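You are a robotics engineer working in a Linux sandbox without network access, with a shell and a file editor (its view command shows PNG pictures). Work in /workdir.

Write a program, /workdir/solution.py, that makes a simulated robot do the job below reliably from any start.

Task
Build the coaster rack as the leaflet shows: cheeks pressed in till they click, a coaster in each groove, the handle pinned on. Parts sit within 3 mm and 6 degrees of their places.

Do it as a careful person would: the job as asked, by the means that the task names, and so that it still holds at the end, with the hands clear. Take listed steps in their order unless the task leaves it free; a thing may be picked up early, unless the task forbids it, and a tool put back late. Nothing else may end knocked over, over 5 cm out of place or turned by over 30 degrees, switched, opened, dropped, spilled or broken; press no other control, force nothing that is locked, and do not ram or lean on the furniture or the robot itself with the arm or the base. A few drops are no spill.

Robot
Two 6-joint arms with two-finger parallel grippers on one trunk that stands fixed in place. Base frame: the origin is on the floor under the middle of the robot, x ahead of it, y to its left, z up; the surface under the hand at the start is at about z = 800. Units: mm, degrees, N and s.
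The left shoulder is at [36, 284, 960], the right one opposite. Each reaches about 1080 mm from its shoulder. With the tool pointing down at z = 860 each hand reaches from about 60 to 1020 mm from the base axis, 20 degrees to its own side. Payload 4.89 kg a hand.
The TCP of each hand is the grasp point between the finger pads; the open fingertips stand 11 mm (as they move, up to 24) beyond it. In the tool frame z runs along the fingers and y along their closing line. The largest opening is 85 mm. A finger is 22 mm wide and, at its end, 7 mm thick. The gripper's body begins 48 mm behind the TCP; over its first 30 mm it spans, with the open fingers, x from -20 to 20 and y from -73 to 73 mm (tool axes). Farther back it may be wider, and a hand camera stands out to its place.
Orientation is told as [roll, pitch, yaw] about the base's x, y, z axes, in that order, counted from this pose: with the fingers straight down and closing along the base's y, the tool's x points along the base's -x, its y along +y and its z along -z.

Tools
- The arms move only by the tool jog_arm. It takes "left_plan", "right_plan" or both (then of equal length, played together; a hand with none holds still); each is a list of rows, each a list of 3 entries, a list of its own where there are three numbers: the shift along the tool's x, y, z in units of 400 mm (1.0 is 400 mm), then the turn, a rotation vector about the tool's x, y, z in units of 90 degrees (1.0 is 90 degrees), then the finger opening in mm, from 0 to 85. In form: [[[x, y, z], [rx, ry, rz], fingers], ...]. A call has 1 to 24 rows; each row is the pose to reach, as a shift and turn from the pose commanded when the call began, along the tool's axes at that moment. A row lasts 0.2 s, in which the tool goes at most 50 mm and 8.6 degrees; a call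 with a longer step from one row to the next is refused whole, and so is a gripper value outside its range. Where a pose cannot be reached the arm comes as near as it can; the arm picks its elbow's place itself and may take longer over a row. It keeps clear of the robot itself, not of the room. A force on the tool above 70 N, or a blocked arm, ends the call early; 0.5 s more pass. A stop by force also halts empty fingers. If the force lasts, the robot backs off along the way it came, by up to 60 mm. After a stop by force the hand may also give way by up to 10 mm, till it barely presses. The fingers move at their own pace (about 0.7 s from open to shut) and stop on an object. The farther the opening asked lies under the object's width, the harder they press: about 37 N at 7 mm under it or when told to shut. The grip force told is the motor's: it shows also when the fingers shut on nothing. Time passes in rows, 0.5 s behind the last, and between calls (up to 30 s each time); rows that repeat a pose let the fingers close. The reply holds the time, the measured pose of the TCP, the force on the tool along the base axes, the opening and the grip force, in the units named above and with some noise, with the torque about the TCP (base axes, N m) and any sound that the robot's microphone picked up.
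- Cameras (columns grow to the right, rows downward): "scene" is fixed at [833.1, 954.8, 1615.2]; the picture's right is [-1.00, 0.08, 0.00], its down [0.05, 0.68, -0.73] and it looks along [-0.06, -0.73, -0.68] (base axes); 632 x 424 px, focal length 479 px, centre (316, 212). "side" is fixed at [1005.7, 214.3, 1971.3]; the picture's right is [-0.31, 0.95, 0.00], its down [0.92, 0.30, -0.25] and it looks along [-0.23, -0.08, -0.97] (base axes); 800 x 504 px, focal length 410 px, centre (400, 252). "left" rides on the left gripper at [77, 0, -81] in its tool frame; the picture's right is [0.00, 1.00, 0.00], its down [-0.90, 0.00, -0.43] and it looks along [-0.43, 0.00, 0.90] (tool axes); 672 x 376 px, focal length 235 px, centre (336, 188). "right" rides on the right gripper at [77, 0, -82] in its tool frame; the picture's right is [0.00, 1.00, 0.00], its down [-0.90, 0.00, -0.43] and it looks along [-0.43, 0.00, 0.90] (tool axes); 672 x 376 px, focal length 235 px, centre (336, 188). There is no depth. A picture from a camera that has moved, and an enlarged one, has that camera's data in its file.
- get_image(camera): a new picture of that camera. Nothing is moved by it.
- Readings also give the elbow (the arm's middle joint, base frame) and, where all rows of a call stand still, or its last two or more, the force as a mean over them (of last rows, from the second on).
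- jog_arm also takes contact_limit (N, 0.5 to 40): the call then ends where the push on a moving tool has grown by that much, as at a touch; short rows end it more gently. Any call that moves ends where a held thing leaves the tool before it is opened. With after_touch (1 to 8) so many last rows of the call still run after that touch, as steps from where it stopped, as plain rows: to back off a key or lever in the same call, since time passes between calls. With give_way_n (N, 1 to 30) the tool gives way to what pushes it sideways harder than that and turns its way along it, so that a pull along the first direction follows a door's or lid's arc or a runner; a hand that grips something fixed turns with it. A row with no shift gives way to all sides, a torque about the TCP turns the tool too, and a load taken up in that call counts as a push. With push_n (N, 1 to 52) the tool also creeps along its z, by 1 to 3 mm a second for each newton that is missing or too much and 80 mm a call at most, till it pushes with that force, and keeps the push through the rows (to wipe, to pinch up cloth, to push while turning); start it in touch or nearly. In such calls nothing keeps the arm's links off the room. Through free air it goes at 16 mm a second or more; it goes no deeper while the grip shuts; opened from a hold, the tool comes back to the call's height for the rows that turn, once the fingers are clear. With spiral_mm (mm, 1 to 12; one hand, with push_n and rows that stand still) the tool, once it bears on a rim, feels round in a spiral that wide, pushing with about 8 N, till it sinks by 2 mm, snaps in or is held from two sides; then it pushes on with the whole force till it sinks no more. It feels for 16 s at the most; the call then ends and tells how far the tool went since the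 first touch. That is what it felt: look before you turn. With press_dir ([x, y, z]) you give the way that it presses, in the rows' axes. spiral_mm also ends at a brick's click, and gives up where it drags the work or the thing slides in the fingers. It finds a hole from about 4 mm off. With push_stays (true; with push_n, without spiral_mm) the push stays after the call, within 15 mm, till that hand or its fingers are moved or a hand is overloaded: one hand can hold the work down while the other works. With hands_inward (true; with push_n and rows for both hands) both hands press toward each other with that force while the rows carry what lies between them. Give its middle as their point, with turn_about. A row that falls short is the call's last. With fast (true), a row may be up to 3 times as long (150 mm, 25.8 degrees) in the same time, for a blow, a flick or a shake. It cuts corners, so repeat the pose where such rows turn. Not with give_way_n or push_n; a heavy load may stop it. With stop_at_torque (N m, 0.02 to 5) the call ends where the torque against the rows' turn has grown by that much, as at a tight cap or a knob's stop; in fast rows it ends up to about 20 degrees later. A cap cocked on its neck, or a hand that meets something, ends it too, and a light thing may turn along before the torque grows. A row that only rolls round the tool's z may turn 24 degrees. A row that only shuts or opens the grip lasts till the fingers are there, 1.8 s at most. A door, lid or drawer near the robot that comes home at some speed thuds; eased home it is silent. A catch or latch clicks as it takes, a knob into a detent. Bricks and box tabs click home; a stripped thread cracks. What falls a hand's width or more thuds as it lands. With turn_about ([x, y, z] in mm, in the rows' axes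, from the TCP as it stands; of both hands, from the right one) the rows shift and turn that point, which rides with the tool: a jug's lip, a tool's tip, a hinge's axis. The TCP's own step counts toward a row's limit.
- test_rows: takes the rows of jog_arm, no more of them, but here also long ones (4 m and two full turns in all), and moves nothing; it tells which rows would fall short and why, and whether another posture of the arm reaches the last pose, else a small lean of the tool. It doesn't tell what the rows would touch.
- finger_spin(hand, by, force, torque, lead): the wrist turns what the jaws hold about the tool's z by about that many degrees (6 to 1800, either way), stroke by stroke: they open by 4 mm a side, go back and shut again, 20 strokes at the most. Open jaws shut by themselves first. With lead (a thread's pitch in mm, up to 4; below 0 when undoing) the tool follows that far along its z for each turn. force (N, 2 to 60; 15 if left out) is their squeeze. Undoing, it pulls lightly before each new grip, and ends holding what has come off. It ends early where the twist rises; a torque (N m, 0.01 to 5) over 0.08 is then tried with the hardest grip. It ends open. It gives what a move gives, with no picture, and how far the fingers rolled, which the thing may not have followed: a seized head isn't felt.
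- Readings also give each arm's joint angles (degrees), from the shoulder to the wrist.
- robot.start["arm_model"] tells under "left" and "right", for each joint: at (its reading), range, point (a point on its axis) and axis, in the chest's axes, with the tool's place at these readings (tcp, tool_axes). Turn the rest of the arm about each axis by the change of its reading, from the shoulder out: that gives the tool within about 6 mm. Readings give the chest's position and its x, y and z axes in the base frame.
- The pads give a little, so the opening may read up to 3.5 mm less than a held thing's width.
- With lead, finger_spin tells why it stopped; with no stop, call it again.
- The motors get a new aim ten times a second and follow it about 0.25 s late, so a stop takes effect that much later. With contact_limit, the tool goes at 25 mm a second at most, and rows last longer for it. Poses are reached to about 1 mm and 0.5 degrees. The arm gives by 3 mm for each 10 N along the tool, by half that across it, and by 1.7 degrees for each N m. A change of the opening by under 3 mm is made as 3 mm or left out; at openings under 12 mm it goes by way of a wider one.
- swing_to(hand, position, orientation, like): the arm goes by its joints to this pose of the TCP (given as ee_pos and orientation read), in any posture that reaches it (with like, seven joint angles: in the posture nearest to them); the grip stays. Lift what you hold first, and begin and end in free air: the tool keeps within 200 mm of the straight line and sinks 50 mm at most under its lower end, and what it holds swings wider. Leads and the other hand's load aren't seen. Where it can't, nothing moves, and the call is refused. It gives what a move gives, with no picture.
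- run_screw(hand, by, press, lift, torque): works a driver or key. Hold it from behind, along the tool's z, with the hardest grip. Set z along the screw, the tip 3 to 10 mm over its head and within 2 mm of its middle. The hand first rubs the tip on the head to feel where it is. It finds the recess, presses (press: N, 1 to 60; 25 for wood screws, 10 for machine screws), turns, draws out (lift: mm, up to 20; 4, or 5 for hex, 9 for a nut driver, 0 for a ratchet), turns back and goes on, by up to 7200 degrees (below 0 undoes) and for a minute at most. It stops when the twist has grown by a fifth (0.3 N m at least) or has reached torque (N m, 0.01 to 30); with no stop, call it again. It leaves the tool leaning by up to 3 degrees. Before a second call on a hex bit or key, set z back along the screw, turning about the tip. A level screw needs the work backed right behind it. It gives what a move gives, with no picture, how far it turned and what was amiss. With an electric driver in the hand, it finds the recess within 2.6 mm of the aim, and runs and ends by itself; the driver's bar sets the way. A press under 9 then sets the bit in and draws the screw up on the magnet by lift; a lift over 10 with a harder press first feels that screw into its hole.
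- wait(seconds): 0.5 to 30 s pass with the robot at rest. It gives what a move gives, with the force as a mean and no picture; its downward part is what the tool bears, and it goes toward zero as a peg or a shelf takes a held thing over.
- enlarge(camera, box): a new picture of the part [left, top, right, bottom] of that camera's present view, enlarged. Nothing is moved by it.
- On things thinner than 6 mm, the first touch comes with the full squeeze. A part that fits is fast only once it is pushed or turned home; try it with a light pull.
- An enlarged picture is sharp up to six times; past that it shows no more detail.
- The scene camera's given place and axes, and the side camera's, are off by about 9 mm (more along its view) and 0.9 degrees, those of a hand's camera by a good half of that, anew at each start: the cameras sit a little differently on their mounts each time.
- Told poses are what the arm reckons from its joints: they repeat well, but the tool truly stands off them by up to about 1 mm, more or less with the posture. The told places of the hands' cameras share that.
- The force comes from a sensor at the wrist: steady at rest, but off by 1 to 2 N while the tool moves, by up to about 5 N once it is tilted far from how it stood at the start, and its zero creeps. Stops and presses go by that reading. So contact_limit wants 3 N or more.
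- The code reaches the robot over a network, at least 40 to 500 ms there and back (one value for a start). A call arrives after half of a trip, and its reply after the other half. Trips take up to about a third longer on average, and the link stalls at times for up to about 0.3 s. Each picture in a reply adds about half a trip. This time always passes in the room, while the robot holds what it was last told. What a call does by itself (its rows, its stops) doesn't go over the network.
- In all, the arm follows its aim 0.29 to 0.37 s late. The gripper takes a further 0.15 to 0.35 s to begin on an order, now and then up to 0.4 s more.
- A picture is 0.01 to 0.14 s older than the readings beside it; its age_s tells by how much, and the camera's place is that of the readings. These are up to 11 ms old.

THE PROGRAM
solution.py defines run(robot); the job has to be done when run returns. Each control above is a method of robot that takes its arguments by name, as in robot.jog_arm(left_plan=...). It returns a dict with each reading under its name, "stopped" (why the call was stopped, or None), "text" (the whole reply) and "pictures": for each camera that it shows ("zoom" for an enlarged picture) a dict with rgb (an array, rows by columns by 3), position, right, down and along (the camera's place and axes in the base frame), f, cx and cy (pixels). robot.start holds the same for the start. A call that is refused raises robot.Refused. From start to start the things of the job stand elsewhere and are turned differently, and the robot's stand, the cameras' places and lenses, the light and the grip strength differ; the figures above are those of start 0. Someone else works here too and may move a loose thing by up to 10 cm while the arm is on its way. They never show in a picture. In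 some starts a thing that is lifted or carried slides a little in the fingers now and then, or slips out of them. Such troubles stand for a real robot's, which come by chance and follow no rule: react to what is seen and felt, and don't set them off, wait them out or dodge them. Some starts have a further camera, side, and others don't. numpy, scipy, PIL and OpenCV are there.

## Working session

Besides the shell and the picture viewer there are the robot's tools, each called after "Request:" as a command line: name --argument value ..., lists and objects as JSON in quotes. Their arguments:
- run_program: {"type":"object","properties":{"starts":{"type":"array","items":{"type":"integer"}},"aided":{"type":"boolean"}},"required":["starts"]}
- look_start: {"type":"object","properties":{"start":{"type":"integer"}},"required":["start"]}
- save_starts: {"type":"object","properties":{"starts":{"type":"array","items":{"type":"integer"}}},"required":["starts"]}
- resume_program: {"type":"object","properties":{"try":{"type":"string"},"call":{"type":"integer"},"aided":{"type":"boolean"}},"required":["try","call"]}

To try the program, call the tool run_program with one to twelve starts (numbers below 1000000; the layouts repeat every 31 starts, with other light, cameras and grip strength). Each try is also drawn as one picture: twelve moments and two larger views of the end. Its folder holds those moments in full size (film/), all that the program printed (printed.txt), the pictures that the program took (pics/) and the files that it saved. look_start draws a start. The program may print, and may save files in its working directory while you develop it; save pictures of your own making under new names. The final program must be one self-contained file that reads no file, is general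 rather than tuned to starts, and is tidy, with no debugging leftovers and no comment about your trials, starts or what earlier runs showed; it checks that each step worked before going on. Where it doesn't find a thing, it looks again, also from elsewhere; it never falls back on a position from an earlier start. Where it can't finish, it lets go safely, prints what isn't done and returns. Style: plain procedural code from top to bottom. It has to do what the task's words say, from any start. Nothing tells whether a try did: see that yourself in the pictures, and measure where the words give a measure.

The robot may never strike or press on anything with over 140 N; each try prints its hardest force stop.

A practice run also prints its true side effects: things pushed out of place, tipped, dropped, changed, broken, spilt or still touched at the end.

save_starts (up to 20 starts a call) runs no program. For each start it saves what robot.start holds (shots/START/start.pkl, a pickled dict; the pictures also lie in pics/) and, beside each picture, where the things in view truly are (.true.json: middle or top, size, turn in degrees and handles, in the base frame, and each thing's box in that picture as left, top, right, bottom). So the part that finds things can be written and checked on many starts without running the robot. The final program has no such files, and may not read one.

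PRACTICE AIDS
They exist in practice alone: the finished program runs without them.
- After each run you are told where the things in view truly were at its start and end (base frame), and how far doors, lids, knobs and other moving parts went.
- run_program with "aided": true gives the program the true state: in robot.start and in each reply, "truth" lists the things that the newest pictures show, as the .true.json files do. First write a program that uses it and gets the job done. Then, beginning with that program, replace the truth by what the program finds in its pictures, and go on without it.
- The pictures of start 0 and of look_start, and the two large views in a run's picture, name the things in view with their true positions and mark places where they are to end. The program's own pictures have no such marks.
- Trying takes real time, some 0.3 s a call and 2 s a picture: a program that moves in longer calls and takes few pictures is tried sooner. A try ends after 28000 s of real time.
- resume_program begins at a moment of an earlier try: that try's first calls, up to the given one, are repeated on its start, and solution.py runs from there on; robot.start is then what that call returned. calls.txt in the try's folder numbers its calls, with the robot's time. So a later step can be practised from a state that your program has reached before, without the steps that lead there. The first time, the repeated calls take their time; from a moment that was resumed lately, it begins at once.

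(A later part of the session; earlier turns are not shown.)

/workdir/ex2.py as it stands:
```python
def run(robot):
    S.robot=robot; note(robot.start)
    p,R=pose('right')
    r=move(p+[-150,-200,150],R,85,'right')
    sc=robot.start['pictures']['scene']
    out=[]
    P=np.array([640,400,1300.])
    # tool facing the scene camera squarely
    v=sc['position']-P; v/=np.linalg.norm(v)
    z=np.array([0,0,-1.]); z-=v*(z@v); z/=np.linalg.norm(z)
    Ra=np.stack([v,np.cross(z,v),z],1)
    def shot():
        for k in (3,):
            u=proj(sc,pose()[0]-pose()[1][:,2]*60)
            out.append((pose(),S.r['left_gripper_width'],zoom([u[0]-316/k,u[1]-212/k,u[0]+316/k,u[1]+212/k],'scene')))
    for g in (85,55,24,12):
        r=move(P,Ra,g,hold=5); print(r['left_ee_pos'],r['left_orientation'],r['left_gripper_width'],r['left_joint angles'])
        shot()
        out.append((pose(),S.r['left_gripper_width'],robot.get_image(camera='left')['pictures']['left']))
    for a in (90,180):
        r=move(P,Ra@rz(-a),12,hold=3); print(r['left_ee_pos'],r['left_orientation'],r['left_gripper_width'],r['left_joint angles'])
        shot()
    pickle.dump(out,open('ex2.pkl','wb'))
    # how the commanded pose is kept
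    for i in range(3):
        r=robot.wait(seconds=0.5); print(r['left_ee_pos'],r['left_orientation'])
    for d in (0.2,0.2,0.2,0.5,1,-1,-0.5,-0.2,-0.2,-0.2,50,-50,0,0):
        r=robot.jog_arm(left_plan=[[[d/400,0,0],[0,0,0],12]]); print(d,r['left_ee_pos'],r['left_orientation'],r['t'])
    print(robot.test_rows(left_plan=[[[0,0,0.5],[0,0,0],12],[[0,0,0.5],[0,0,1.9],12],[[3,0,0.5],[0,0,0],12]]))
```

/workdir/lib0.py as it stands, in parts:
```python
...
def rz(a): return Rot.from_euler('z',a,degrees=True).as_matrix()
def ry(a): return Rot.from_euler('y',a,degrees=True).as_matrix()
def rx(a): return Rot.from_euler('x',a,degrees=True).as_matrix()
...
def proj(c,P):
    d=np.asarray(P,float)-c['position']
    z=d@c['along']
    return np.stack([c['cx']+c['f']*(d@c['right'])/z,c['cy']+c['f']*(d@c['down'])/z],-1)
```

Request:
run_program --starts '[0]'

```text
start 0: the program crashed; ended at 8 s after 3 calls; force stops 0; side effects: none; picture: runs/006_start0/film.png
truly, at the start (base frame, mm): oiled coaster middle [876.0, 176.0, 859.0], turned -135.0 degrees; oiled coaster middle [851.0, 151.0, 859.0], turned -135.0 degrees; oiled coaster middle [825.0, 125.0, 859.0], turned -135.0 degrees; oiled coaster middle [800.0, 100.0, 859.0], turned -135.0 degrees; tusk pin middle [426.0, -183.0, 813.0], turned -166.0 degrees; tusk pin middle [450.0, -310.0, 807.0], turned 141.0 degrees; rack handle middle [631.0, -222.0, 812.0], turned 56.0 degrees; rack cheek middle [576.0, -124.0, 884.0], turned -135.0 degrees; rack cheek middle [542.0, -158.0, 884.0], turned -135.0 degrees; clamp pad middle [631.0, -326.0, 830.0], slid to -0.0 (shut 0.0, open 30.0); rack foot middle [666.0, 6.0, 819.0], turned -135.0 degrees; rack kit board middle [686.0, -14.0, 811.0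], turned -135.0 degrees; press platen middle [783.0, -349.0, 946.0], slid to -0.0 (shut 0.0, open 70.0); clear acrylic offcut middle [382.0, -458.0, 755.0], turned -153.0 degrees; black suction head middle [607.0, -529.0, 885.0], turned -135.0 degrees; short grey plastic strip middle [426.0, -522.0, 808.0], turned -135.0 degrees
truly, at the end (base frame, mm): oiled coaster middle [876.0, 176.0, 859.0], turned -135.0 degrees; oiled coaster middle [851.0, 151.0, 859.0], turned -135.0 degrees; oiled coaster middle [825.0, 125.0, 859.0], turned -135.0 degrees; oiled coaster middle [800.0, 100.0, 859.0], turned -135.0 degrees; tusk pin middle [426.0, -183.0, 813.0], turned -166.0 degrees; tusk pin middle [450.0, -310.0, 807.0], turned 141.0 degrees; rack handle middle [631.0, -222.0, 812.0], turned 56.0 degrees; rack cheek middle [576.0, -124.0, 884.0], turned -135.0 degrees; rack cheek middle [542.0, -158.0, 884.0], turned -135.0 degrees; short grey plastic strip middle [426.0, -522.0, 808.0], turned -135.0 degrees; cork scrap middle [523.0, -577.0, 879.0], turned -135.0 degrees; long grey plastic bar middle [381.0, -567.0, 809.0], turned -135.0 degrees
truly, parts that move: clamp pad slides from 0 (shut) to 30 (open) mm: -0 at the start, -0 to -0 on the way, -0 at the end; press platen slides from 0 (shut) to 70 (open) mm: -0 at the start, -0 to -0 on the way, -0 at the end
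[639.7, 400.0, 1299.8] [0.1, 28.4, -109.0] 85.2 [-0.6, 9.1, 0.0, 63.8, 83.3, 116.6, -112.1]
Traceback (most recent call last):
  File "solution.py", line 46, in run
    shot()
    ~~~~^^
  File "solution.py", line 43, in shot
    out.append((pose(),S.r['left_gripper_width'],zoom([u[0]-316/k,u[1]-212/k,u[0]+316/k,u[1]+212/k],'scene')))
                                                 ~~~~^^^^^^^^^^^^^^^^^^^^^^^^^^^^^^^^^^^^^^^^^^^^^^^^^^^^^^^
  File "solution.py", line 24, in zoom
    return S.robot.enlarge(camera=cam,box=[int(v) for v in box])['pictures']['zoom']
           ~~~~~~~~~~~~~~~^^^^^^^^^^^^^^^^^^^^^^^^^^^^^^^^^^^^^^
Refused: -25 is not a number from 0 to 424
```

```bash
cd /workdir; sed -i 's/P=np.array(\[640,400,1300.\])/P=np.array([760,560,1230.])/; s/for k in (3,):/for k in (2,):/' ex2.py; cat lib0.py ex2.py > solution.py
```

```text
(no output)
```

Request:
run_program --starts '[0]'

```text
start 0: the program ran to its end; ended at 52 s after 35 calls; force stops 0; side effects: none; picture: runs/007_start0/film.png
truly, at the start (base frame, mm): oiled coaster middle [876.0, 176.0, 859.0], turned -135.0 degrees; oiled coaster middle [851.0, 151.0, 859.0], turned -135.0 degrees; oiled coaster middle [825.0, 125.0, 859.0], turned -135.0 degrees; oiled coaster middle [800.0, 100.0, 859.0], turned -135.0 degrees; tusk pin middle [426.0, -183.0, 813.0], turned -166.0 degrees; tusk pin middle [450.0, -310.0, 807.0], turned 141.0 degrees; rack handle middle [631.0, -222.0, 812.0], turned 56.0 degrees; rack cheek middle [576.0, -124.0, 884.0], turned -135.0 degrees; rack cheek middle [542.0, -158.0, 884.0], turned -135.0 degrees; clamp pad middle [631.0, -326.0, 830.0], slid to -0.0 (shut 0.0, open 30.0); rack foot middle [666.0, 6.0, 819.0], turned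 -135.0 degrees; rack kit board middle [686.0, -14.0, 811.0], turned -135.0 degrees; press platen middle [783.0, -349.0, 946.0], slid to -0.0 (shut 0.0, open 70.0); clear acrylic offcut middle [382.0, -458.0, 755.0], turned -153.0 degrees; black suction head middle [607.0, -529.0, 885.0], turned -135.0 degrees; short grey plastic strip middle [426.0, -522.0, 808.0], turned -135.0 degrees
truly, at the end (base frame, mm): oiled coaster middle [876.0, 176.0, 859.0], turned -135.0 degrees; oiled coaster middle [851.0, 151.0, 859.0], turned -135.0 degrees; oiled coaster middle [825.0, 125.0, 859.0], turned -135.0 degrees; oiled coaster middle [800.0, 100.0, 859.0], turned -135.0 degrees; tusk pin middle [426.0, -183.0, 813.0], turned -166.0 degrees; tusk pin middle [450.0, -310.0, 807.0], turned 141.0 degrees; rack handle middle [631.0, -222.0, 812.0], turned 56.0 degrees; rack cheek middle [576.0, -124.0, 884.0], turned -135.0 degrees; rack cheek middle [542.0, -158.0, 884.0], turned -135.0 degrees; short grey plastic strip middle [426.0, -522.0, 808.0], turned -135.0 degrees; cork scrap middle [523.0, -577.0, 879.0], turned -135.0 degrees; long grey plastic bar middle [381.0, -567.0, 809.0], turned -135.0 degrees
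truly, parts that move: clamp pad slides from 0 (shut) to 30 (open) mm: -0 at the start, -0 to -0 on the way, -0 at the end; press platen slides from 0 (shut) to 70 (open) mm: -0 at the start, -0 to -0 on the way, -0 at the end
[759.7, 560.3, 1230.4] [0.1, 43.8, -100.4] 85.2 [-9.4, 23.5, 0.0, 62.9, 104.6, 130.6, -116.6]
[759.8, 560.3, 1230.4] [0.1, 43.8, -100.4] 55.2 [-9.4, 23.5, 0.0, 62.9, 104.6, 130.6, -116.6]
[760.7, 559.2, 1229.0] [0.1, 43.8, -100.4] 24.3 [-9.3, 23.7, 0.0, 62.9, 104.6, 130.6, -116.5]
[759.7, 560.3, 1229.9] [0.1, 43.8, -100.4] 12.3 [-9.4, 23.5, 0.0, 63.0, 104.6, 130.6, -116.6]
[759.8, 559.5, 1230.6] [43.9, 0.3, -10.5] 12.3 [-9.4, 23.7, 0.0, 62.7, 104.2, 130.8, -26.6]
[760.1, 560.7, 1229.7] [0.0, -43.9, 79.5] 12.3 [-9.5, 23.6, 0.0, 63.0, 104.8, 130.7, 63.2]
[760.1, 560.6, 1229.7] [0.0, -43.9, 79.4]
[760.1, 560.6, 1229.7] [0.0, -43.9, 79.4]
[760.1, 560.6, 1229.7] [0.0, -43.9, 79.4]
0.2 [760.1, 560.6, 1229.7] [0.0, -43.9, 79.4] 34.8
0.2 [760.1, 560.6, 1229.7] [0.0, -43.9, 79.4] 36.0
0.2 [760.1, 560.6, 1229.7] [0.0, -43.9, 79.4] 37.3
0.5 [760.3, 559.7, 1228.7] [0.0, -43.9, 79.5] 38.6
1 [759.8, 558.6, 1228.7] [0.0, -43.9, 79.4] 39.8
-1 [760.0, 559.8, 1228.7] [0.0, -43.9, 79.4] 41.0
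-0.5 [759.9, 559.6, 1229.8] [0.0, -43.9, 79.4] 42.3
-0.2 [759.9, 559.7, 1229.8] [0.0, -43.9, 79.4] 43.6
-0.2 [760.1, 560.8, 1229.8] [0.0, -43.9, 79.4] 44.9
-0.2 [760.1, 560.8, 1229.8] [0.0, -43.9, 79.4] 46.2
50 [753.3, 525.2, 1195.9] [-0.1, -44.0, 79.5] 47.4
-50 [760.5, 560.5, 1229.4] [0.2, -43.8, 79.4] 48.6
0 [760.5, 560.0, 1229.7] [0.0, -43.9, 79.4] 49.9
0 [760.6, 560.0, 1229.7] [0.0, -43.9, 79.4] 51.2
{'stopped': None, 'text': 'left hand would fall short: row 3 (row 3: joint 2 at its end (1 is at the shoulder); short by 178.0 mm and 25.0 degrees; no clear posture reaches the last pose from here)', 'left hand would fall short': 'row 3 (row 3: joint 2 at its end (1 is at the shoulder); short by 178.0 mm and 25.0 degrees; no clear posture reaches the last pose from here)', 'pictures': {}}
```

```bash
cd /workdir; cat > tools/grip.py <<'E'
import pickle,numpy as np,cv2,sys
sys.path.insert(0,'.')
from lib0 import *
out=pickle.load(open('runs/007_start0/ex2.pkl','rb'))
ims=[]
k=0
for (p,R),w,c in out:
    if c['rgb'].shape[0]!=424: continue
    # rectify on the tool plane facing the camera
    ax=1 if k<4 or k==5 else 0
    s=2.0
    a=np.arange(-130,130,1/s); z=np.arange(-230,50,1/s)
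    A,Z=np.meshgrid(a,z)
    P=p+A[...,None]*R[:,ax]+Z[...,None]*R[:,2]
    u=proj(c,P).astype(np.float32)
    im=cv2.remap(c['rgb'],u[...,0],u[...,1],cv2.INTER_CUBIC)
    im=(255*(im/255.)**0.6).astype(np.uint8)
    for v in range(-120,130,20):
        x=int((v+130)*s); cv2.line(im,(x,0),(x,8),(255,0,0)); cv2.putText(im,str(v),(x-10,20),0,0.3,(255,0,0)); im[::4,x]=(255,0,0)
    for v in range(-220,50,20):
        y=int((v+230)*s); cv2.putText(im,str(v),(0,y),0,0.3,(255,0,0)); im[y,::4]=(255,0,0)
    ims.append(im); k+=1
M=np.vstack([np.hstack(ims[:3]),np.hstack(ims[3:])])
cv2.imwrite('view/a.png',M[...,::-1])
ims=[c['rgb'] for (p,R),w,c in out if c['rgb'].shape[0]!=424]
cv2.imwrite('view/b.png',np.vstack([np.hstack(ims[:2]),np.hstack(ims[2:])])[...,::-1])
E
python3 tools/grip.py
```

```text
(no output)
```

View /workdir/view/a.png

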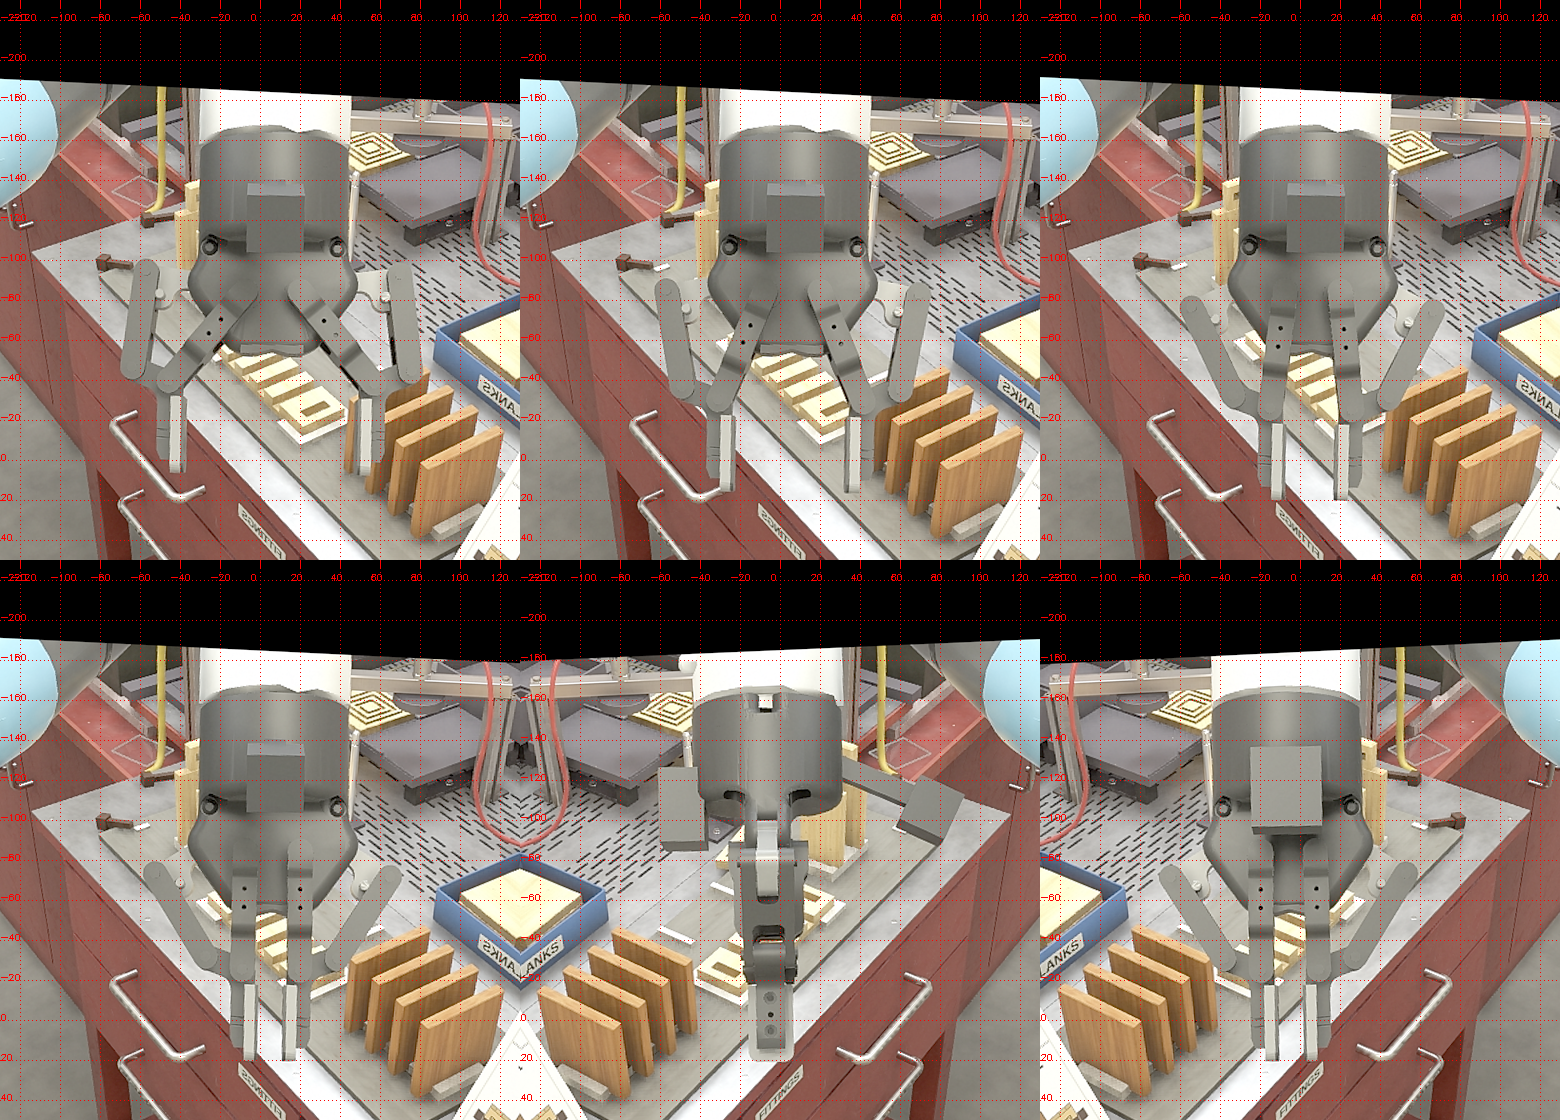

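View /workdir/view/b.png

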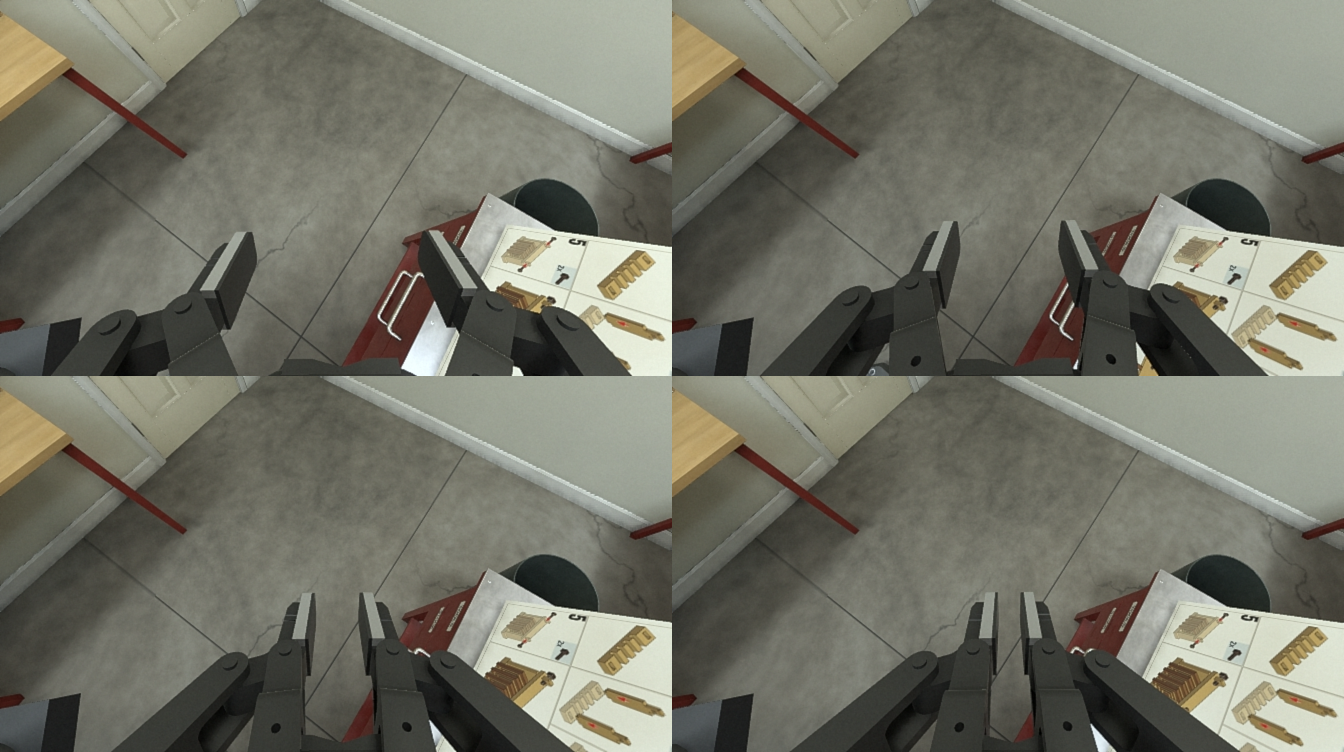

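```bash
cd /workdir; cat > tools/dimfit.py <<'E'
import pickle,numpy as np,cv2,sys
sys.path.insert(0,'.')
from lib0 import *
from scipy.optimize import least_squares
def prism(outline,axis,lo,hi):
    o=np.array(outline,float); n=len(o)
    ax=[i for i in range(3) if i!=axis]
    def up(q,h):
        v=np.zeros(3); v[ax]=q; v[axis]=h; return v
    area=np.sum(o[:,0]*np.roll(o[:,1],-1)-o[:,1]*np.roll(o[:,0],-1))
    if area<0: o=o[::-1]
    E=[]; e=np.eye(3)[axis]
    for i in range(n):
        a,b,c=o[i],o[(i+1)%n],o[(i+2)%n]
        d=(b-a)/np.linalg.norm(b-a); d2=(c-b)/np.linalg.norm(c-b)
        n1=up([d[1],-d[0]],0); n2=up([d2[1],-d2[0]],0)
        E.append([up(a,lo),up(b,lo),n1,-e]);E.append([up(a,hi),up(b,hi),n1,e])
        if d[0]*d2[1]-d[1]*d2[0]>0: E.append([up(b,lo),up(b,hi),n1,n2])
    return E
def rect(a0,a1,b0,b1): return [(a0,b0),(a1,b0),(a1,b1),(a0,b1)]
def rim(outline,axis,h,sign):
    ax=[i for i in range(3) if i!=axis]
    def up(q):
        v=np.zeros(3); v[ax]=q; v[axis]=h; return v
    e=np.eye(3)[axis]*sign
    return [[up(outline[i]),up(outline[(i+1)%len(outline)]),e,e] for i in range(len(outline))]
def corrected(c,x):
    Rc=np.stack([c['right'],c['down'],c['along']],1)
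    U,_,V=np.linalg.svd(Rc); Rc=U@V
    R=Rc@Rot.from_rotvec(x[3:6],degrees=True).as_matrix()
    d=dict(c); d.update(position=c['position']+Rc@x[:3],right=R[:,0],down=R[:,1],along=R[:,2])
    return d
def hidden(P,eye,boxes):
    h=np.zeros(len(P),bool); d=eye-P; d[np.abs(d)<1e-9]=1e-9
    for lo,hi in boxes:
        t0=(np.array(lo)+.3-P)/d; t1=(np.array(hi)-.3-P)/d
        h|=np.maximum(np.minimum(t0,t1).max(1),0)<np.minimum(np.maximum(t0,t1).min(1),1)
    return h
def samples(E,boxes,R,t,c,step=5):
    eye=R.T@(c['position']-t); out=[]
    for i,(a,b,n1,n2) in enumerate(E):
        v=eye-(a+b)/2; v/=np.linalg.norm(v)
        if max(n1@v,n2@v)<0.02: continue
        u=proj(c,np.array([a,b])@R.T+t); L=np.linalg.norm(u[1]-u[0])
        if L<10 or L>5000: continue
        s=np.arange(4,L-4,step)/L
        P=a+s[:,None]*(b-a); k=~hidden(P,eye,boxes)
        out+=[(i,x) for x in s[k]]
    o=np.array(out); return o[:,0].astype(int),o[:,1]
def pts(E,i,s): 
    E=np.array(E); return E[i,0]+s[:,None]*(E[i,1]-E[i,0])
def search(c,u,n,reach):
    im=c['rgb'].astype(np.float32)
    o=np.arange(-reach-1,reach+1.01,.5); tt=np.stack([-n[:,1],n[:,0]],1)
    pr=0
    for k in (-2,-1,0,1,2):
        q=(u[:,None]+o[None,:,None]*n[:,None]+k*tt[:,None]-OFF).astype(np.float32)
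        pr=pr+cv2.remap(im,q[...,0],q[...,1],cv2.INTER_CUBIC,borderMode=cv2.BORDER_REPLICATE)/5
    g=np.linalg.norm(pr[:,2:]-pr[:,:-2],axis=2); o=o[1:-1]
    pk=(g[:,1:-1]>=g[:,:-2])&(g[:,1:-1]>g[:,2:])
    sc=np.where(pk,np.sqrt(g[:,1:-1])*np.exp(-.5*(o[1:-1]/reach)**2),0)
    j=sc.argmax(1)+1; r=np.arange(len(u))
    a,b,d=g[r,j-1],g[r,j],g[r,j+1]
    off=o[j]+.5*.5*(a-d)/np.minimum(a-2*b+d,-1e-6)
    H,W=im.shape[:2]
    ok=(sc.max(1)>0)&(b>7)&(u[:,0]>3)&(u[:,0]<W-3)&(u[:,1]>3)&(u[:,1]<H-3)
    return off,ok
OFF=0.5
def fit(model,unpack,x0,cams,reaches,prior=None,draw=None):
    x=np.array(x0,float)
    for reach in reaches:
        obs=[]
        dims,R,t,cs=unpack(x,cams); E,B=model(*dims)
        for c in cs:
            i,s=samples(E,B,R,t,c)
            u=proj(c,pts(E,i,s)@R.T+t); d=proj(c,pts(E,i,s+.01)@R.T+t)-u; d/=np.linalg.norm(d,axis=1)[:,None]
            n=np.stack([-d[:,1],d[:,0]],1)
            off,ok=search(c,u,n,reach)
            obs.append((i[ok],s[ok],(u+off[:,None]*n)[ok],n[ok]))
        def res(x):
            dims,R,t,cs=unpack(x,cams); E,B=model(*dims); E=np.array(E)
            r=[((proj(c,pts(E,i,s)@R.T+t)-u)*n).sum(1) for c,(i,s,u,n) in zip(cs,obs)]
            if prior: r.append(prior(x))
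            return np.concatenate(r)
        sol=least_squares(res,x,loss='cauchy',f_scale=max(.4,reach/5),max_nfev=15); x=sol.x
        print(reach,len(sol.fun),np.median(np.abs(sol.fun)).round(3))
    if draw:
        dims,R,t,cs=unpack(x,cams); E,B=model(*dims); ims=[]
        for c,(i,s,u,n) in zip(cs,obs):
            im=cv2.resize(c['rgb'],None,fx=2,fy=2,interpolation=cv2.INTER_CUBIC)
            p=proj(c,pts(E,i,s)@R.T+t); r=((p-u)*n).sum(1)
            for q,e in zip(p,r): cv2.circle(im,(int(q[0]*2*8-4),int(q[1]*2*8-4)),8,(0,0,255) if abs(e)<.7 else (255,0,0),-1,cv2.LINE_AA,3)
            ims.append(im)
        cv2.imwrite(draw,np.vstack(ims[:2])[...,::-1])
    return x
def foot(gw,p1,p2,mx,mw,ml,gd,L=95,W=28):
    o=[(-L,-20),(L,-20),(L,0)]
    B=[((-L,-W,-20),(L,W,-gd))]; last=L
    for g in (p2,p1,-p1,-p2):
        o+=[(g+gw/2,0),(g+gw/2,-gd),(g-gw/2,-gd),(g-gw/2,0)]
        B.append(((g+gw/2,-W,-20),(last,W,0))); last=g-gw/2
    o+=[(-L,0)]; B.append(((-L,-W,-20),(last,W,0)))
    E=[e for e in prism(o,1,-W,W) if min(e[0][2],e[1][2])>-19]
    for s in (1,-1): E+=rim(rect(s*mx-mw/2,s*mx+mw/2,-ml/2,ml/2),2,0,1)
    return E,B
if __name__=='__main__':
    out=pickle.load(open('runs/005_start0/ex1.pkl','rb'))
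    cams=[out[k][1] for k in (1,3,5,7,9,11,13,19)]
    # each view on its own first
    def unp(x,cams): return (13,15,45,79,13,33,10),rz(x[3])@ry(x[4])@rx(x[5]),x[:3],cams
    def unp1(x,cams): return (13,15,45,79,13,33,10),rz(x[3]),x[:3],[corrected(c,x[4:10]) for c in cams]
    x=fit(foot,unp1,[666.2,5.8,829,-135,0,0,0,0,0,0],cams,(16,10,6,3),draw='view/a.png'); print(x.round(2))
    def unp2(x,cams): return x[10:17],rz(x[3]),x[:3],[corrected(c,x[4:10]) for c in cams]
    x=fit(foot,unp2,list(x)+[13,15,45,79,13,33,10],cams,(6,4,3,2)); print(x.round(2))
    n=len(cams)
    def unp3(x,cams): return list(x[10:17])+[95,x[17]],rz(x[3]),x[:3],[corrected(corrected(c,x[4:10]),x[18+6*k:24+6*k]) for k,c in enumerate(cams)]
    x=fit(foot,unp3,list(x)+[28]+[0]*6*n,cams,(3,2),prior=lambda x:x[18:]*np.tile([.3,.3,.3,2,2,2],n),draw='view/a.png'); print(x[:18].round(2)); print(x[18:].reshape(-1,6).round(2))
    np.save('cal0.npy',x[:18])
E
time python3 tools/dimfit.py
```

```text
16 3118 0.335
10 3055 0.294
6 3051 0.301
3 3049 0.277
[ 6.6616e+02  6.6300e+00  8.2826e+02 -1.3498e+02 -1.5300e+00 -1.3000e-01
 -5.2800e+00 -3.6000e-01  4.3000e-01  2.5000e-01]Traceback (most recent call last):
  File "/workdir/tools/dimfit.py", line 114, in <module>
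    x=fit(foot,unp2,list(x)+[13,15,45,79,13,33,10],cams,(6,4,3,2)); print(x.round(2))
  File "/workdir/tools/dimfit.py", line 85, in fit
    sol=least_squares(res,x,loss='cauchy',f_scale=max(.4,reach/5),max_nfev=15); x=sol.x
    return func(*args, **kwargs)
    result = trf(vector_fun.fun, vector_fun.jac, x0, f0, J0, lb, ub, ftol, xtol,
                 gtol, max_nfev, x_scale, loss_function, tr_solver,
                 tr_options.copy(), verbose, callback=callback_wrapped)
    return trf_no_bounds(
        fun, jac, x0, f0, J0, ftol, xtol, gtol, max_nfev, x_scale,
        loss_function, tr_solver, tr_options, verbose, callback=callback)
    f_new = fun(x_new)
    self._update_fun()
    ~~~~~~~~~~~~~~~~^^
    self.f = self.fun_wrapped(xp_copy(self.x))
             ~~~~~~~~~~~~~~~~^^^^^^^^^^^^^^^^^
    return np.atleast_1d(self.fun(x))
                         ~~~~~~~~^^^
    return self.f(x, *self.args, **self.kwargs)
           ~~~~~~^^^^^^^^^^^^^^^^^^^^^^^^^^^^^^
  File "/workdir/tools/dimfit.py", line 82, in res
    r=[((proj(c,pts(E,i,s)@R.T+t)-u)*n).sum(1) for c,(i,s,u,n) in zip(cs,obs)]
                ~~~^^^^^^^
  File "/workdir/tools/dimfit.py", line 51, in pts
    E=np.array(E); return E[i,0]+s[:,None]*(E[i,1]-E[i,0])
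                          ~^^^^^
IndexError: index 20 is out of bounds for axis 0 with size 18

real	0m1.440s
user	0m1.987s
sys	0m0.195s
```

View /workdir/view/a.png

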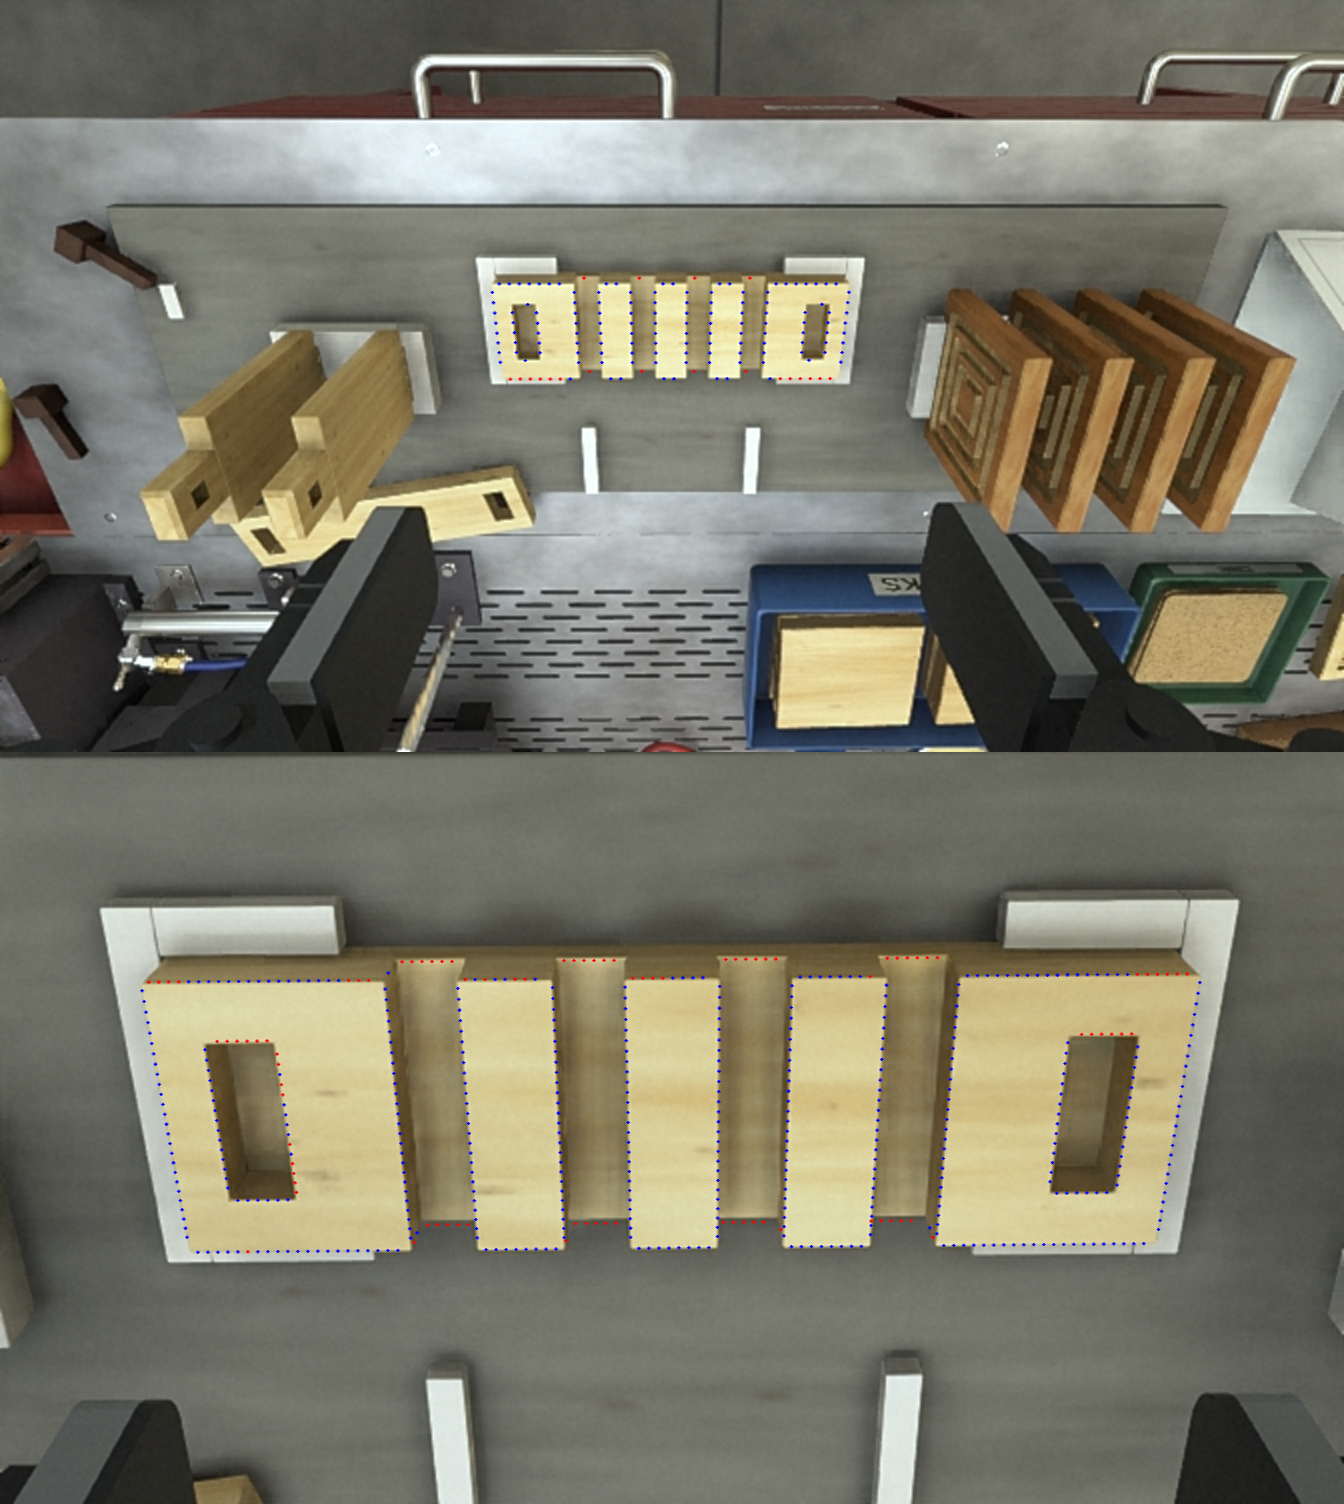

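```bash
cd /workdir; python3 - <<'E'
import re
s=open('tools/dimfit.py').read()
s=s.replace("""        sol=least_squares(res,x,loss='cauchy',f_scale=max(.4,reach/5),max_nfev=15); x=sol.x
        print(reach,len(sol.fun),np.median(np.abs(sol.fun)).round(3))""","""        for it in range(5):
            r=res(x); J=np.stack([(res(x+1e-3*e)-r)/1e-3 for e in np.eye(len(x))],1)
            w=1/(1+(r/max(.4,reach/5))**2)
            H=J.T@(J*w[:,None])+1e-1*np.eye(len(x))
            x=x-np.linalg.solve(H,J.T@(w*r))
        print(reach,len(r),np.median(np.abs(r)).round(3))""")
s=s.replace("import pickle,numpy as np,cv2,sys","import pickle,numpy as np,cv2,sys\nnp.set_printoptions(suppress=True,linewidth=200)")
open('tools/dimfit.py','w').write(s)
E
time python3 tools/dimfit.py
```

```text
16 3118 0.334
10 3055 0.295
6 3051 0.301
3 3049 0.279
[ 666.16    6.63  828.26 -134.98   -1.53   -0.12   -5.28   -0.36    0.43    0.25]
6 3051 0.22
4 3068 0.209
3 3069 0.207
2 3066 0.191
[ 666.18    6.6   828.12 -134.97   -1.49   -0.39   -5.21   -0.39    0.42    0.22   12.99   15.     45.03   79.06   12.66   32.59   12.54]
3 3119 0.099
2 3106 0.087
[ 666.43    6.43  827.91 -134.51   -2.93   -0.32   -5.03   -0.42    0.71   -0.16   12.99   15.01   45.04   79.08   12.66   32.66   12.07   27.96]
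[[-0.4  -0.17 -0.24 -0.06  0.03 -0.01]
 [-0.12 -0.23  0.1  -0.02  0.07  0.01]
 [ 0.15  0.1   0.09  0.04  0.08  0.02]
 [ 0.62  0.21  0.14  0.02 -0.2  -0.01]
 [-0.1  -0.54  0.17 -0.03 -0.02 -0.01]
 [-0.49  0.56 -0.1   0.18  0.06 -0.02]
 [ 0.34 -0.1  -0.16  0.05 -0.06  0.01]
 [ 0.03  0.15  0.01 -0.15 -0.04  0.01]]
real	0m2.330s
user	0m3.223s
sys	0m0.068s
```

```bash
cd /workdir; cat > tools/dim2.py <<'E'
import sys; sys.path.insert(0,'tools')
from dimfit import *
out=pickle.load(open('runs/005_start0/ex1.pkl','rb'))
cal=np.array([-1.49,-0.39,-5.21,-0.39,0.42,0.22])
C=[corrected(o[1],cal) for o in out]
RB=rz(-135); B=np.array([666.18,6.6,828.12-29])+RB@np.array([0,28,0])
def free(n): return lambda x:x[-6*n:]*np.tile([1,1,1,6,6,6],n)
def cheek(sh,tw,top,ch,hz,hw,hh,W,T):
    # z from the cheek's foot
    o=[(-W,14),(W,14),(W,sh),(tw,sh),(tw,top-ch),(-tw,top-ch),(-tw,sh),(-W,sh)]
    E=[e for e in prism(o,0,-T,T) if max(e[0][2],e[1][2])>15]
    for s in (1,-1): E+=rim(rect(-hw/2,hw/2,hz-hh/2,hz+hh/2),0,T*s,s)
    return E,[((-T,-W,14),(T,W,sh)),((-T,-tw,sh),(T,tw,top-ch))]
def two(*d):
    E,Bx=cheek(*d); E2=[];B2=[]
    for dx in (0,48):
        v=np.array([dx,0,0.])
        E2+=[[e[0]+v,e[1]+v,e[2],e[3]] for e in E]; B2+=[(b[0]+v,b[1]+v) for b in Bx]
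    return E2,B2
cams=[C[k] for k in (15,27,17,19,1,2)]; n=len(cams)
def unp(x,cams): return x[4:13],RB@rz(x[3]),B+RB@x[:3],[corrected(c,x[13+6*k:19+6*k]) for k,c in enumerate(cams)]
x0=[156,0,12,0,110,12,144,2,127,10,10,28,6]+[0]*6*n
x=fit(two,unp,x0,cams,(12,10,6,4,3,2),prior=lambda x:np.r_[free(n)(x),100*(x[2]-12),100*(x[6]-144)],draw='view/a.png'); print(x[:13].round(2))
def handle(hx,hw,hl,L,W,T):
    E=prism(rect(-L,L,-W,W),2,-T,T)
    for s in (1,-1): E+=rim(rect(s*hx-hw/2,s*hx+hw/2,-hl/2,hl/2),2,T,1)
    return E,[((-L,-W,-T),(L,W,T))]
cams=[C[k] for k in (27,15,17)]; n=len(cams)
def unp(x,cams): return x[6:12],rz(x[3])@ry(x[4])@rx(x[5]),x[:3],[corrected(c,x[12+6*k:18+6*k]) for k,c in enumerate(cams)]
for ro,pi in ((9,0),(-9,0)):
    x=fit(handle,unp,[631,-222,812,56,pi,ro,79,14,26,95,22,6]+[0]*6*n,cams,(12,10,6,4,3,2),prior=free(n),draw='view/b.png' if ro>0 else 'view/c.png'); print(x[:12].round(2))
E
python3 tools/dim2.py
```

```text
12 1424 0.31
10 1396 0.297
6 1395 0.235
4 1392 0.213
3 1393 0.2
2 1390 0.191
[155.85   0.14  12.     0.01 110.79  12.05 144.     1.92 127.75   8.93   9.12  27.76   5.96]
12 741 0.308
10 733 0.209
6 729 0.057
4 726 0.048
3 723 0.047
2 722 0.046
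[ 631.06 -221.64  811.55   56.37   -1.71    9.01   79.11   13.     24.96   95.05   21.95    5.74]
12 753 0.397
10 735 0.185
6 730 0.055
4 726 0.048
3 723 0.047
2 722 0.046
[ 631.07 -221.64  811.54   56.37   -1.71    9.01   79.11   13.     24.96   95.05   21.95    5.74]
```

View /workdir/view/a.png

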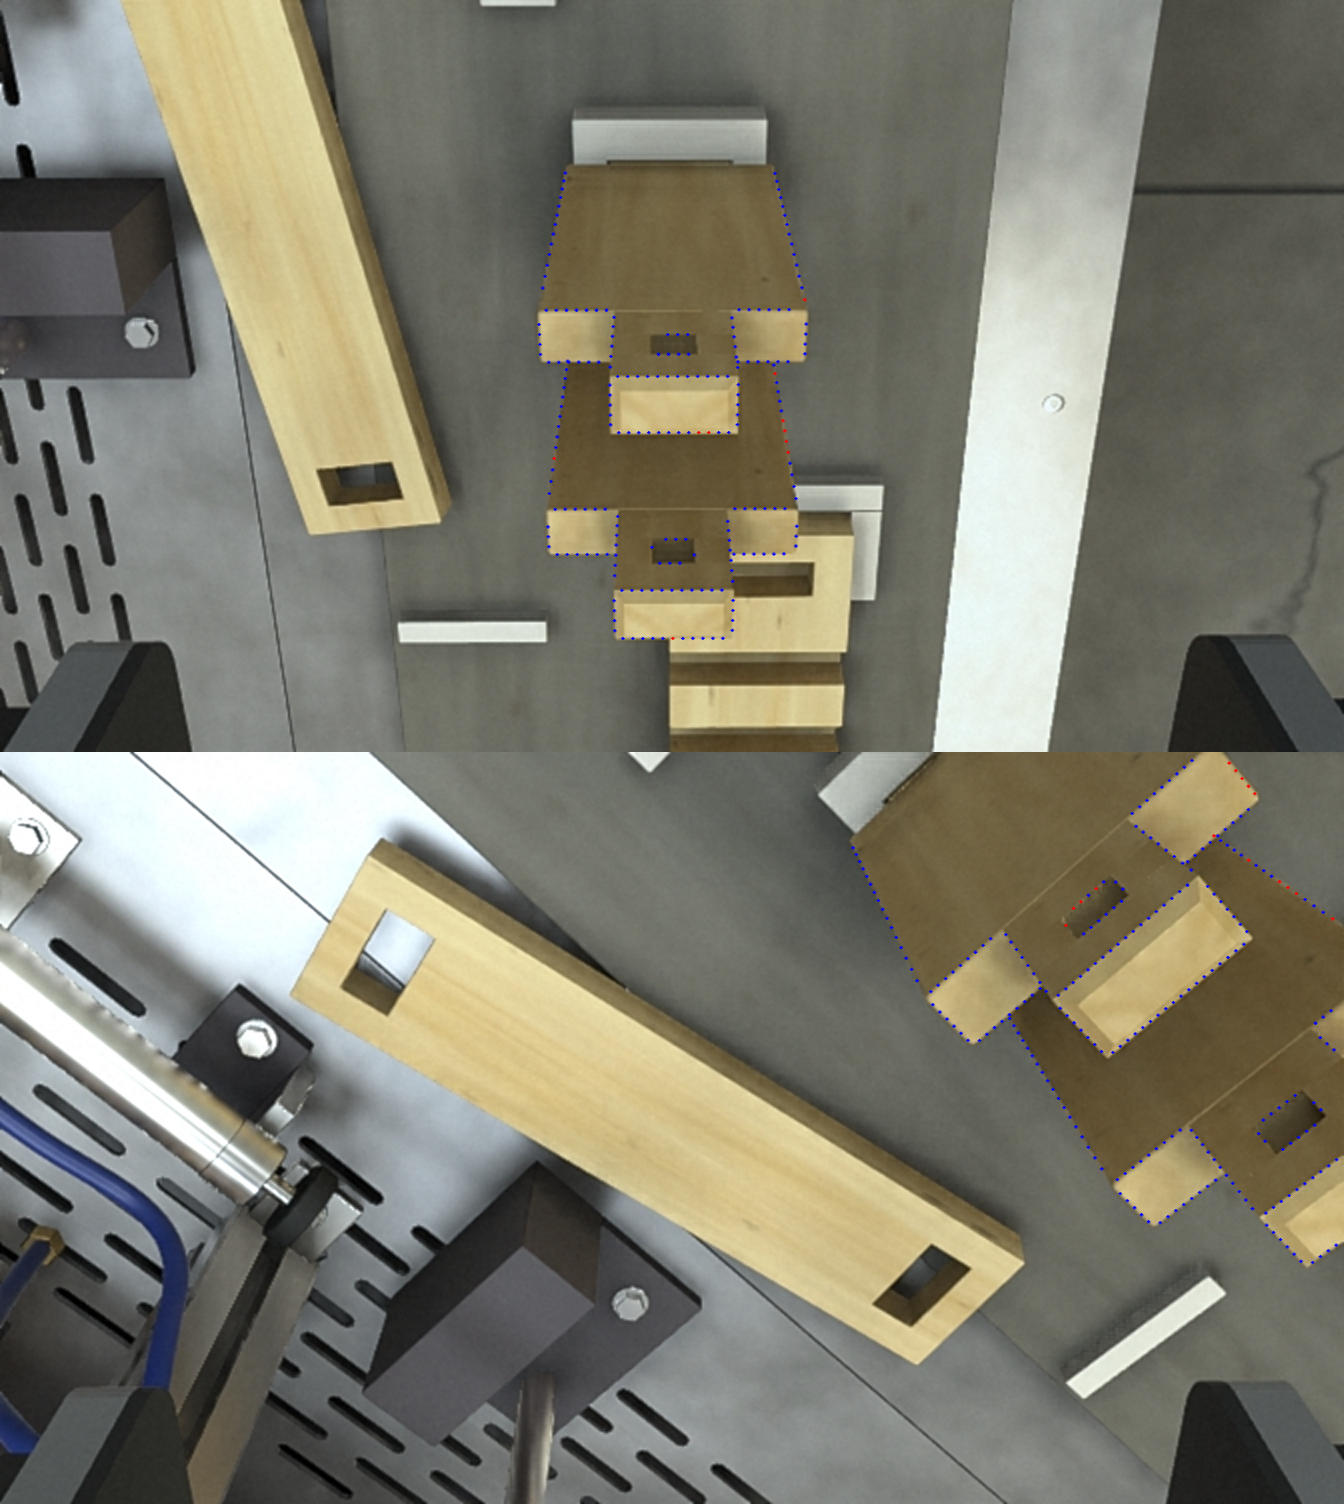

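```bash
cd /workdir; cat > lib1.py <<'E'
import numpy as np, pickle
from scipy.spatial.transform import Rotation as Rot
np.set_printoptions(suppress=True,linewidth=200,precision=2)
R0=np.diag([-1.,1.,-1.])
def rz(a): return Rot.from_euler('z',a,degrees=True).as_matrix()
def ry(a): return Rot.from_euler('y',a,degrees=True).as_matrix()
def rx(a): return Rot.from_euler('x',a,degrees=True).as_matrix()
class S: cmd={}; g={'left':85,'right':85}; out=[]
def note(r):
    if 'left_ee_pos' in r: S.r=r
    if 'truth' in r: S.truth=r['truth']
    return r
def init(robot):
    S.robot=robot; note(robot.start)
    for h in ('left','right'): S.cmd[h]=pose(h)
def pose(h='left'):
    return np.array(S.r[h+'_ee_pos']), Rot.from_euler('xyz',S.r[h+'_orientation'],degrees=True).as_matrix()@R0
def move(p,R=None,g=None,h='left',step=40,hold=0,**kw):
    if g is None: g=S.g[h]
    S.g[h]=g
    if R is None: R=S.cmd[h][1]
    while True:
        p0,Rc=S.cmd[h]
        d=Rc.T@(np.array(p)-p0); w=Rot.from_matrix(Rc.T@R).as_rotvec(degrees=True)
        n=int(max(1,np.ceil(np.linalg.norm(d)/step),np.ceil(np.linalg.norm(w)/8)))
        m=min(n,24)
        rows=[[list(d*k/n/400),list(w*k/n/90),g] for k in range(1,m+1)]
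        rows+= [rows[-1]]*min(hold,24-len(rows))
        r=note(S.robot.jog_arm(**{h+'_plan':rows},**kw))
        S.cmd[h]=(p0+Rc@d*m/n,Rc@Rot.from_rotvec(w*m/n,degrees=True).as_matrix())
        if r['stopped'] or 'push_n' in kw: S.cmd[h]=pose(h)
        if n<=24 or r['stopped']: return r
def zoom(box,cam='left'):
    return S.robot.enlarge(camera=cam,box=[int(v) for v in box])['pictures']['zoom']
def proj(c,P):
    d=np.asarray(P,float)-c['position']
    z=d@c['along']
    return np.stack([c['cx']+c['f']*(d@c['right'])/z,c['cy']+c['f']*(d@c['down'])/z],-1)
def snap(P,k,cam='left'):
    if cam=='left':
        p,R=pose(); c=dict(position=p+R@[77,0,-81],right=R[:,1],down=R@[-.9024,0,-.4309],along=R@[-.4309,0,.9024],f=234.8,cx=336,cy=188)
    else: c=S.robot.start['pictures'][cam]
    u=proj(c,P); hw=np.array([c['cx'],c['cy']]); u=np.clip(u,hw/k,2*hw-hw/k)
    z=zoom([*(u-hw/k),*(u+hw/k)],cam); S.out.append((pose(),z)); return z
def show(tag,r=None):
    r=r or S.r
    extra={k:v for k,v in r.items() if not k.startswith(('left_','right_','chest')) and k not in('text','pictures','truth','t') and 'joints allow' not in k and v is not None}
    print(tag,r['t'],'at',S.RB.T@(pose()[0]-S.B),'cmd',S.RB.T@(S.cmd['left'][0]-S.B),'F',S.RB.T@np.array(r['left_wrist_force']),'T',r['left_wrist_torque'],'w',r['left_gripper_width'],r['left_grip_force'],extra)
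def tr(name):
    for t in S.truth:
        if name in t['name']: print('    true',t['name'],S.RB.T@(np.array(t['centre'])-S.B),t['yaw'],t['tilt'])
E
cat > ex3.py <<'E'
def run(robot):
    init(robot)
    S.RB=RB=rz(-135); S.B=B=np.array([686,-14,800.])
    W=lambda *l: B+RB@np.array(l,float)
    p,R=pose('right'); move(p+[-150,-200,150],R,85,'right')
    R=RB@rz(90)@R0
    move(W(156,0,230),R,30); show('over')
    for ax in (0,2):
        for i in list(range(1,9))+list(range(7,-1,-1)):
            d=np.zeros(3); d[ax]=.3*i
            move(W(156,0,230)+RB@d); print(d[ax].round(1),RB.T@(pose()[0]-W(156,0,230)),S.r['left_orientation'])
    move(W(156,0,148),hold=1,step=25); show('down')
    move(W(156,0,148),g=5,hold=1); show('grip'); 
    snap(W(156,-20,90),1.5)
    move(W(156,0,153),step=5,hold=1); show('lift5')
    move(W(156,0,260),step=20,hold=1); show('lift'); 
    snap(W(156,-20,190),1.5); snap(W(156,0,135),6,'scene'); snap(W(156,0,135),6,'side'); tr('cheek')
    move(W(79,-28,185),step=20,hold=1); show('above'); snap(W(79,-40,40),3); snap(W(79,-28,50),6,'scene')
    for z in (170,166,164,162,160,158,156,154,152,150,148,146,144,142,140,138):
        r=move(W(79,-28,z),step=10,hold=2); show(z)
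        if abs(r['left_wrist_force'][2])>35 or r['stopped']: break
    snap(W(79,-40,40),3); snap(W(79,-28,50),6,'scene'); tr('cheek')
    move(pose()[0],hold=1); show('relax')
    move(S.cmd['left'][0],g=30,hold=1); show('open')
    move(W(79,-28,260),step=20,hold=1); snap(W(79,-28,90),4,'scene'); tr('cheek');tr('foot')
    pickle.dump(S.out,open('ex3.pkl','wb'))
E
cat lib1.py ex3.py > solution.py
```

```text
(no output)
```

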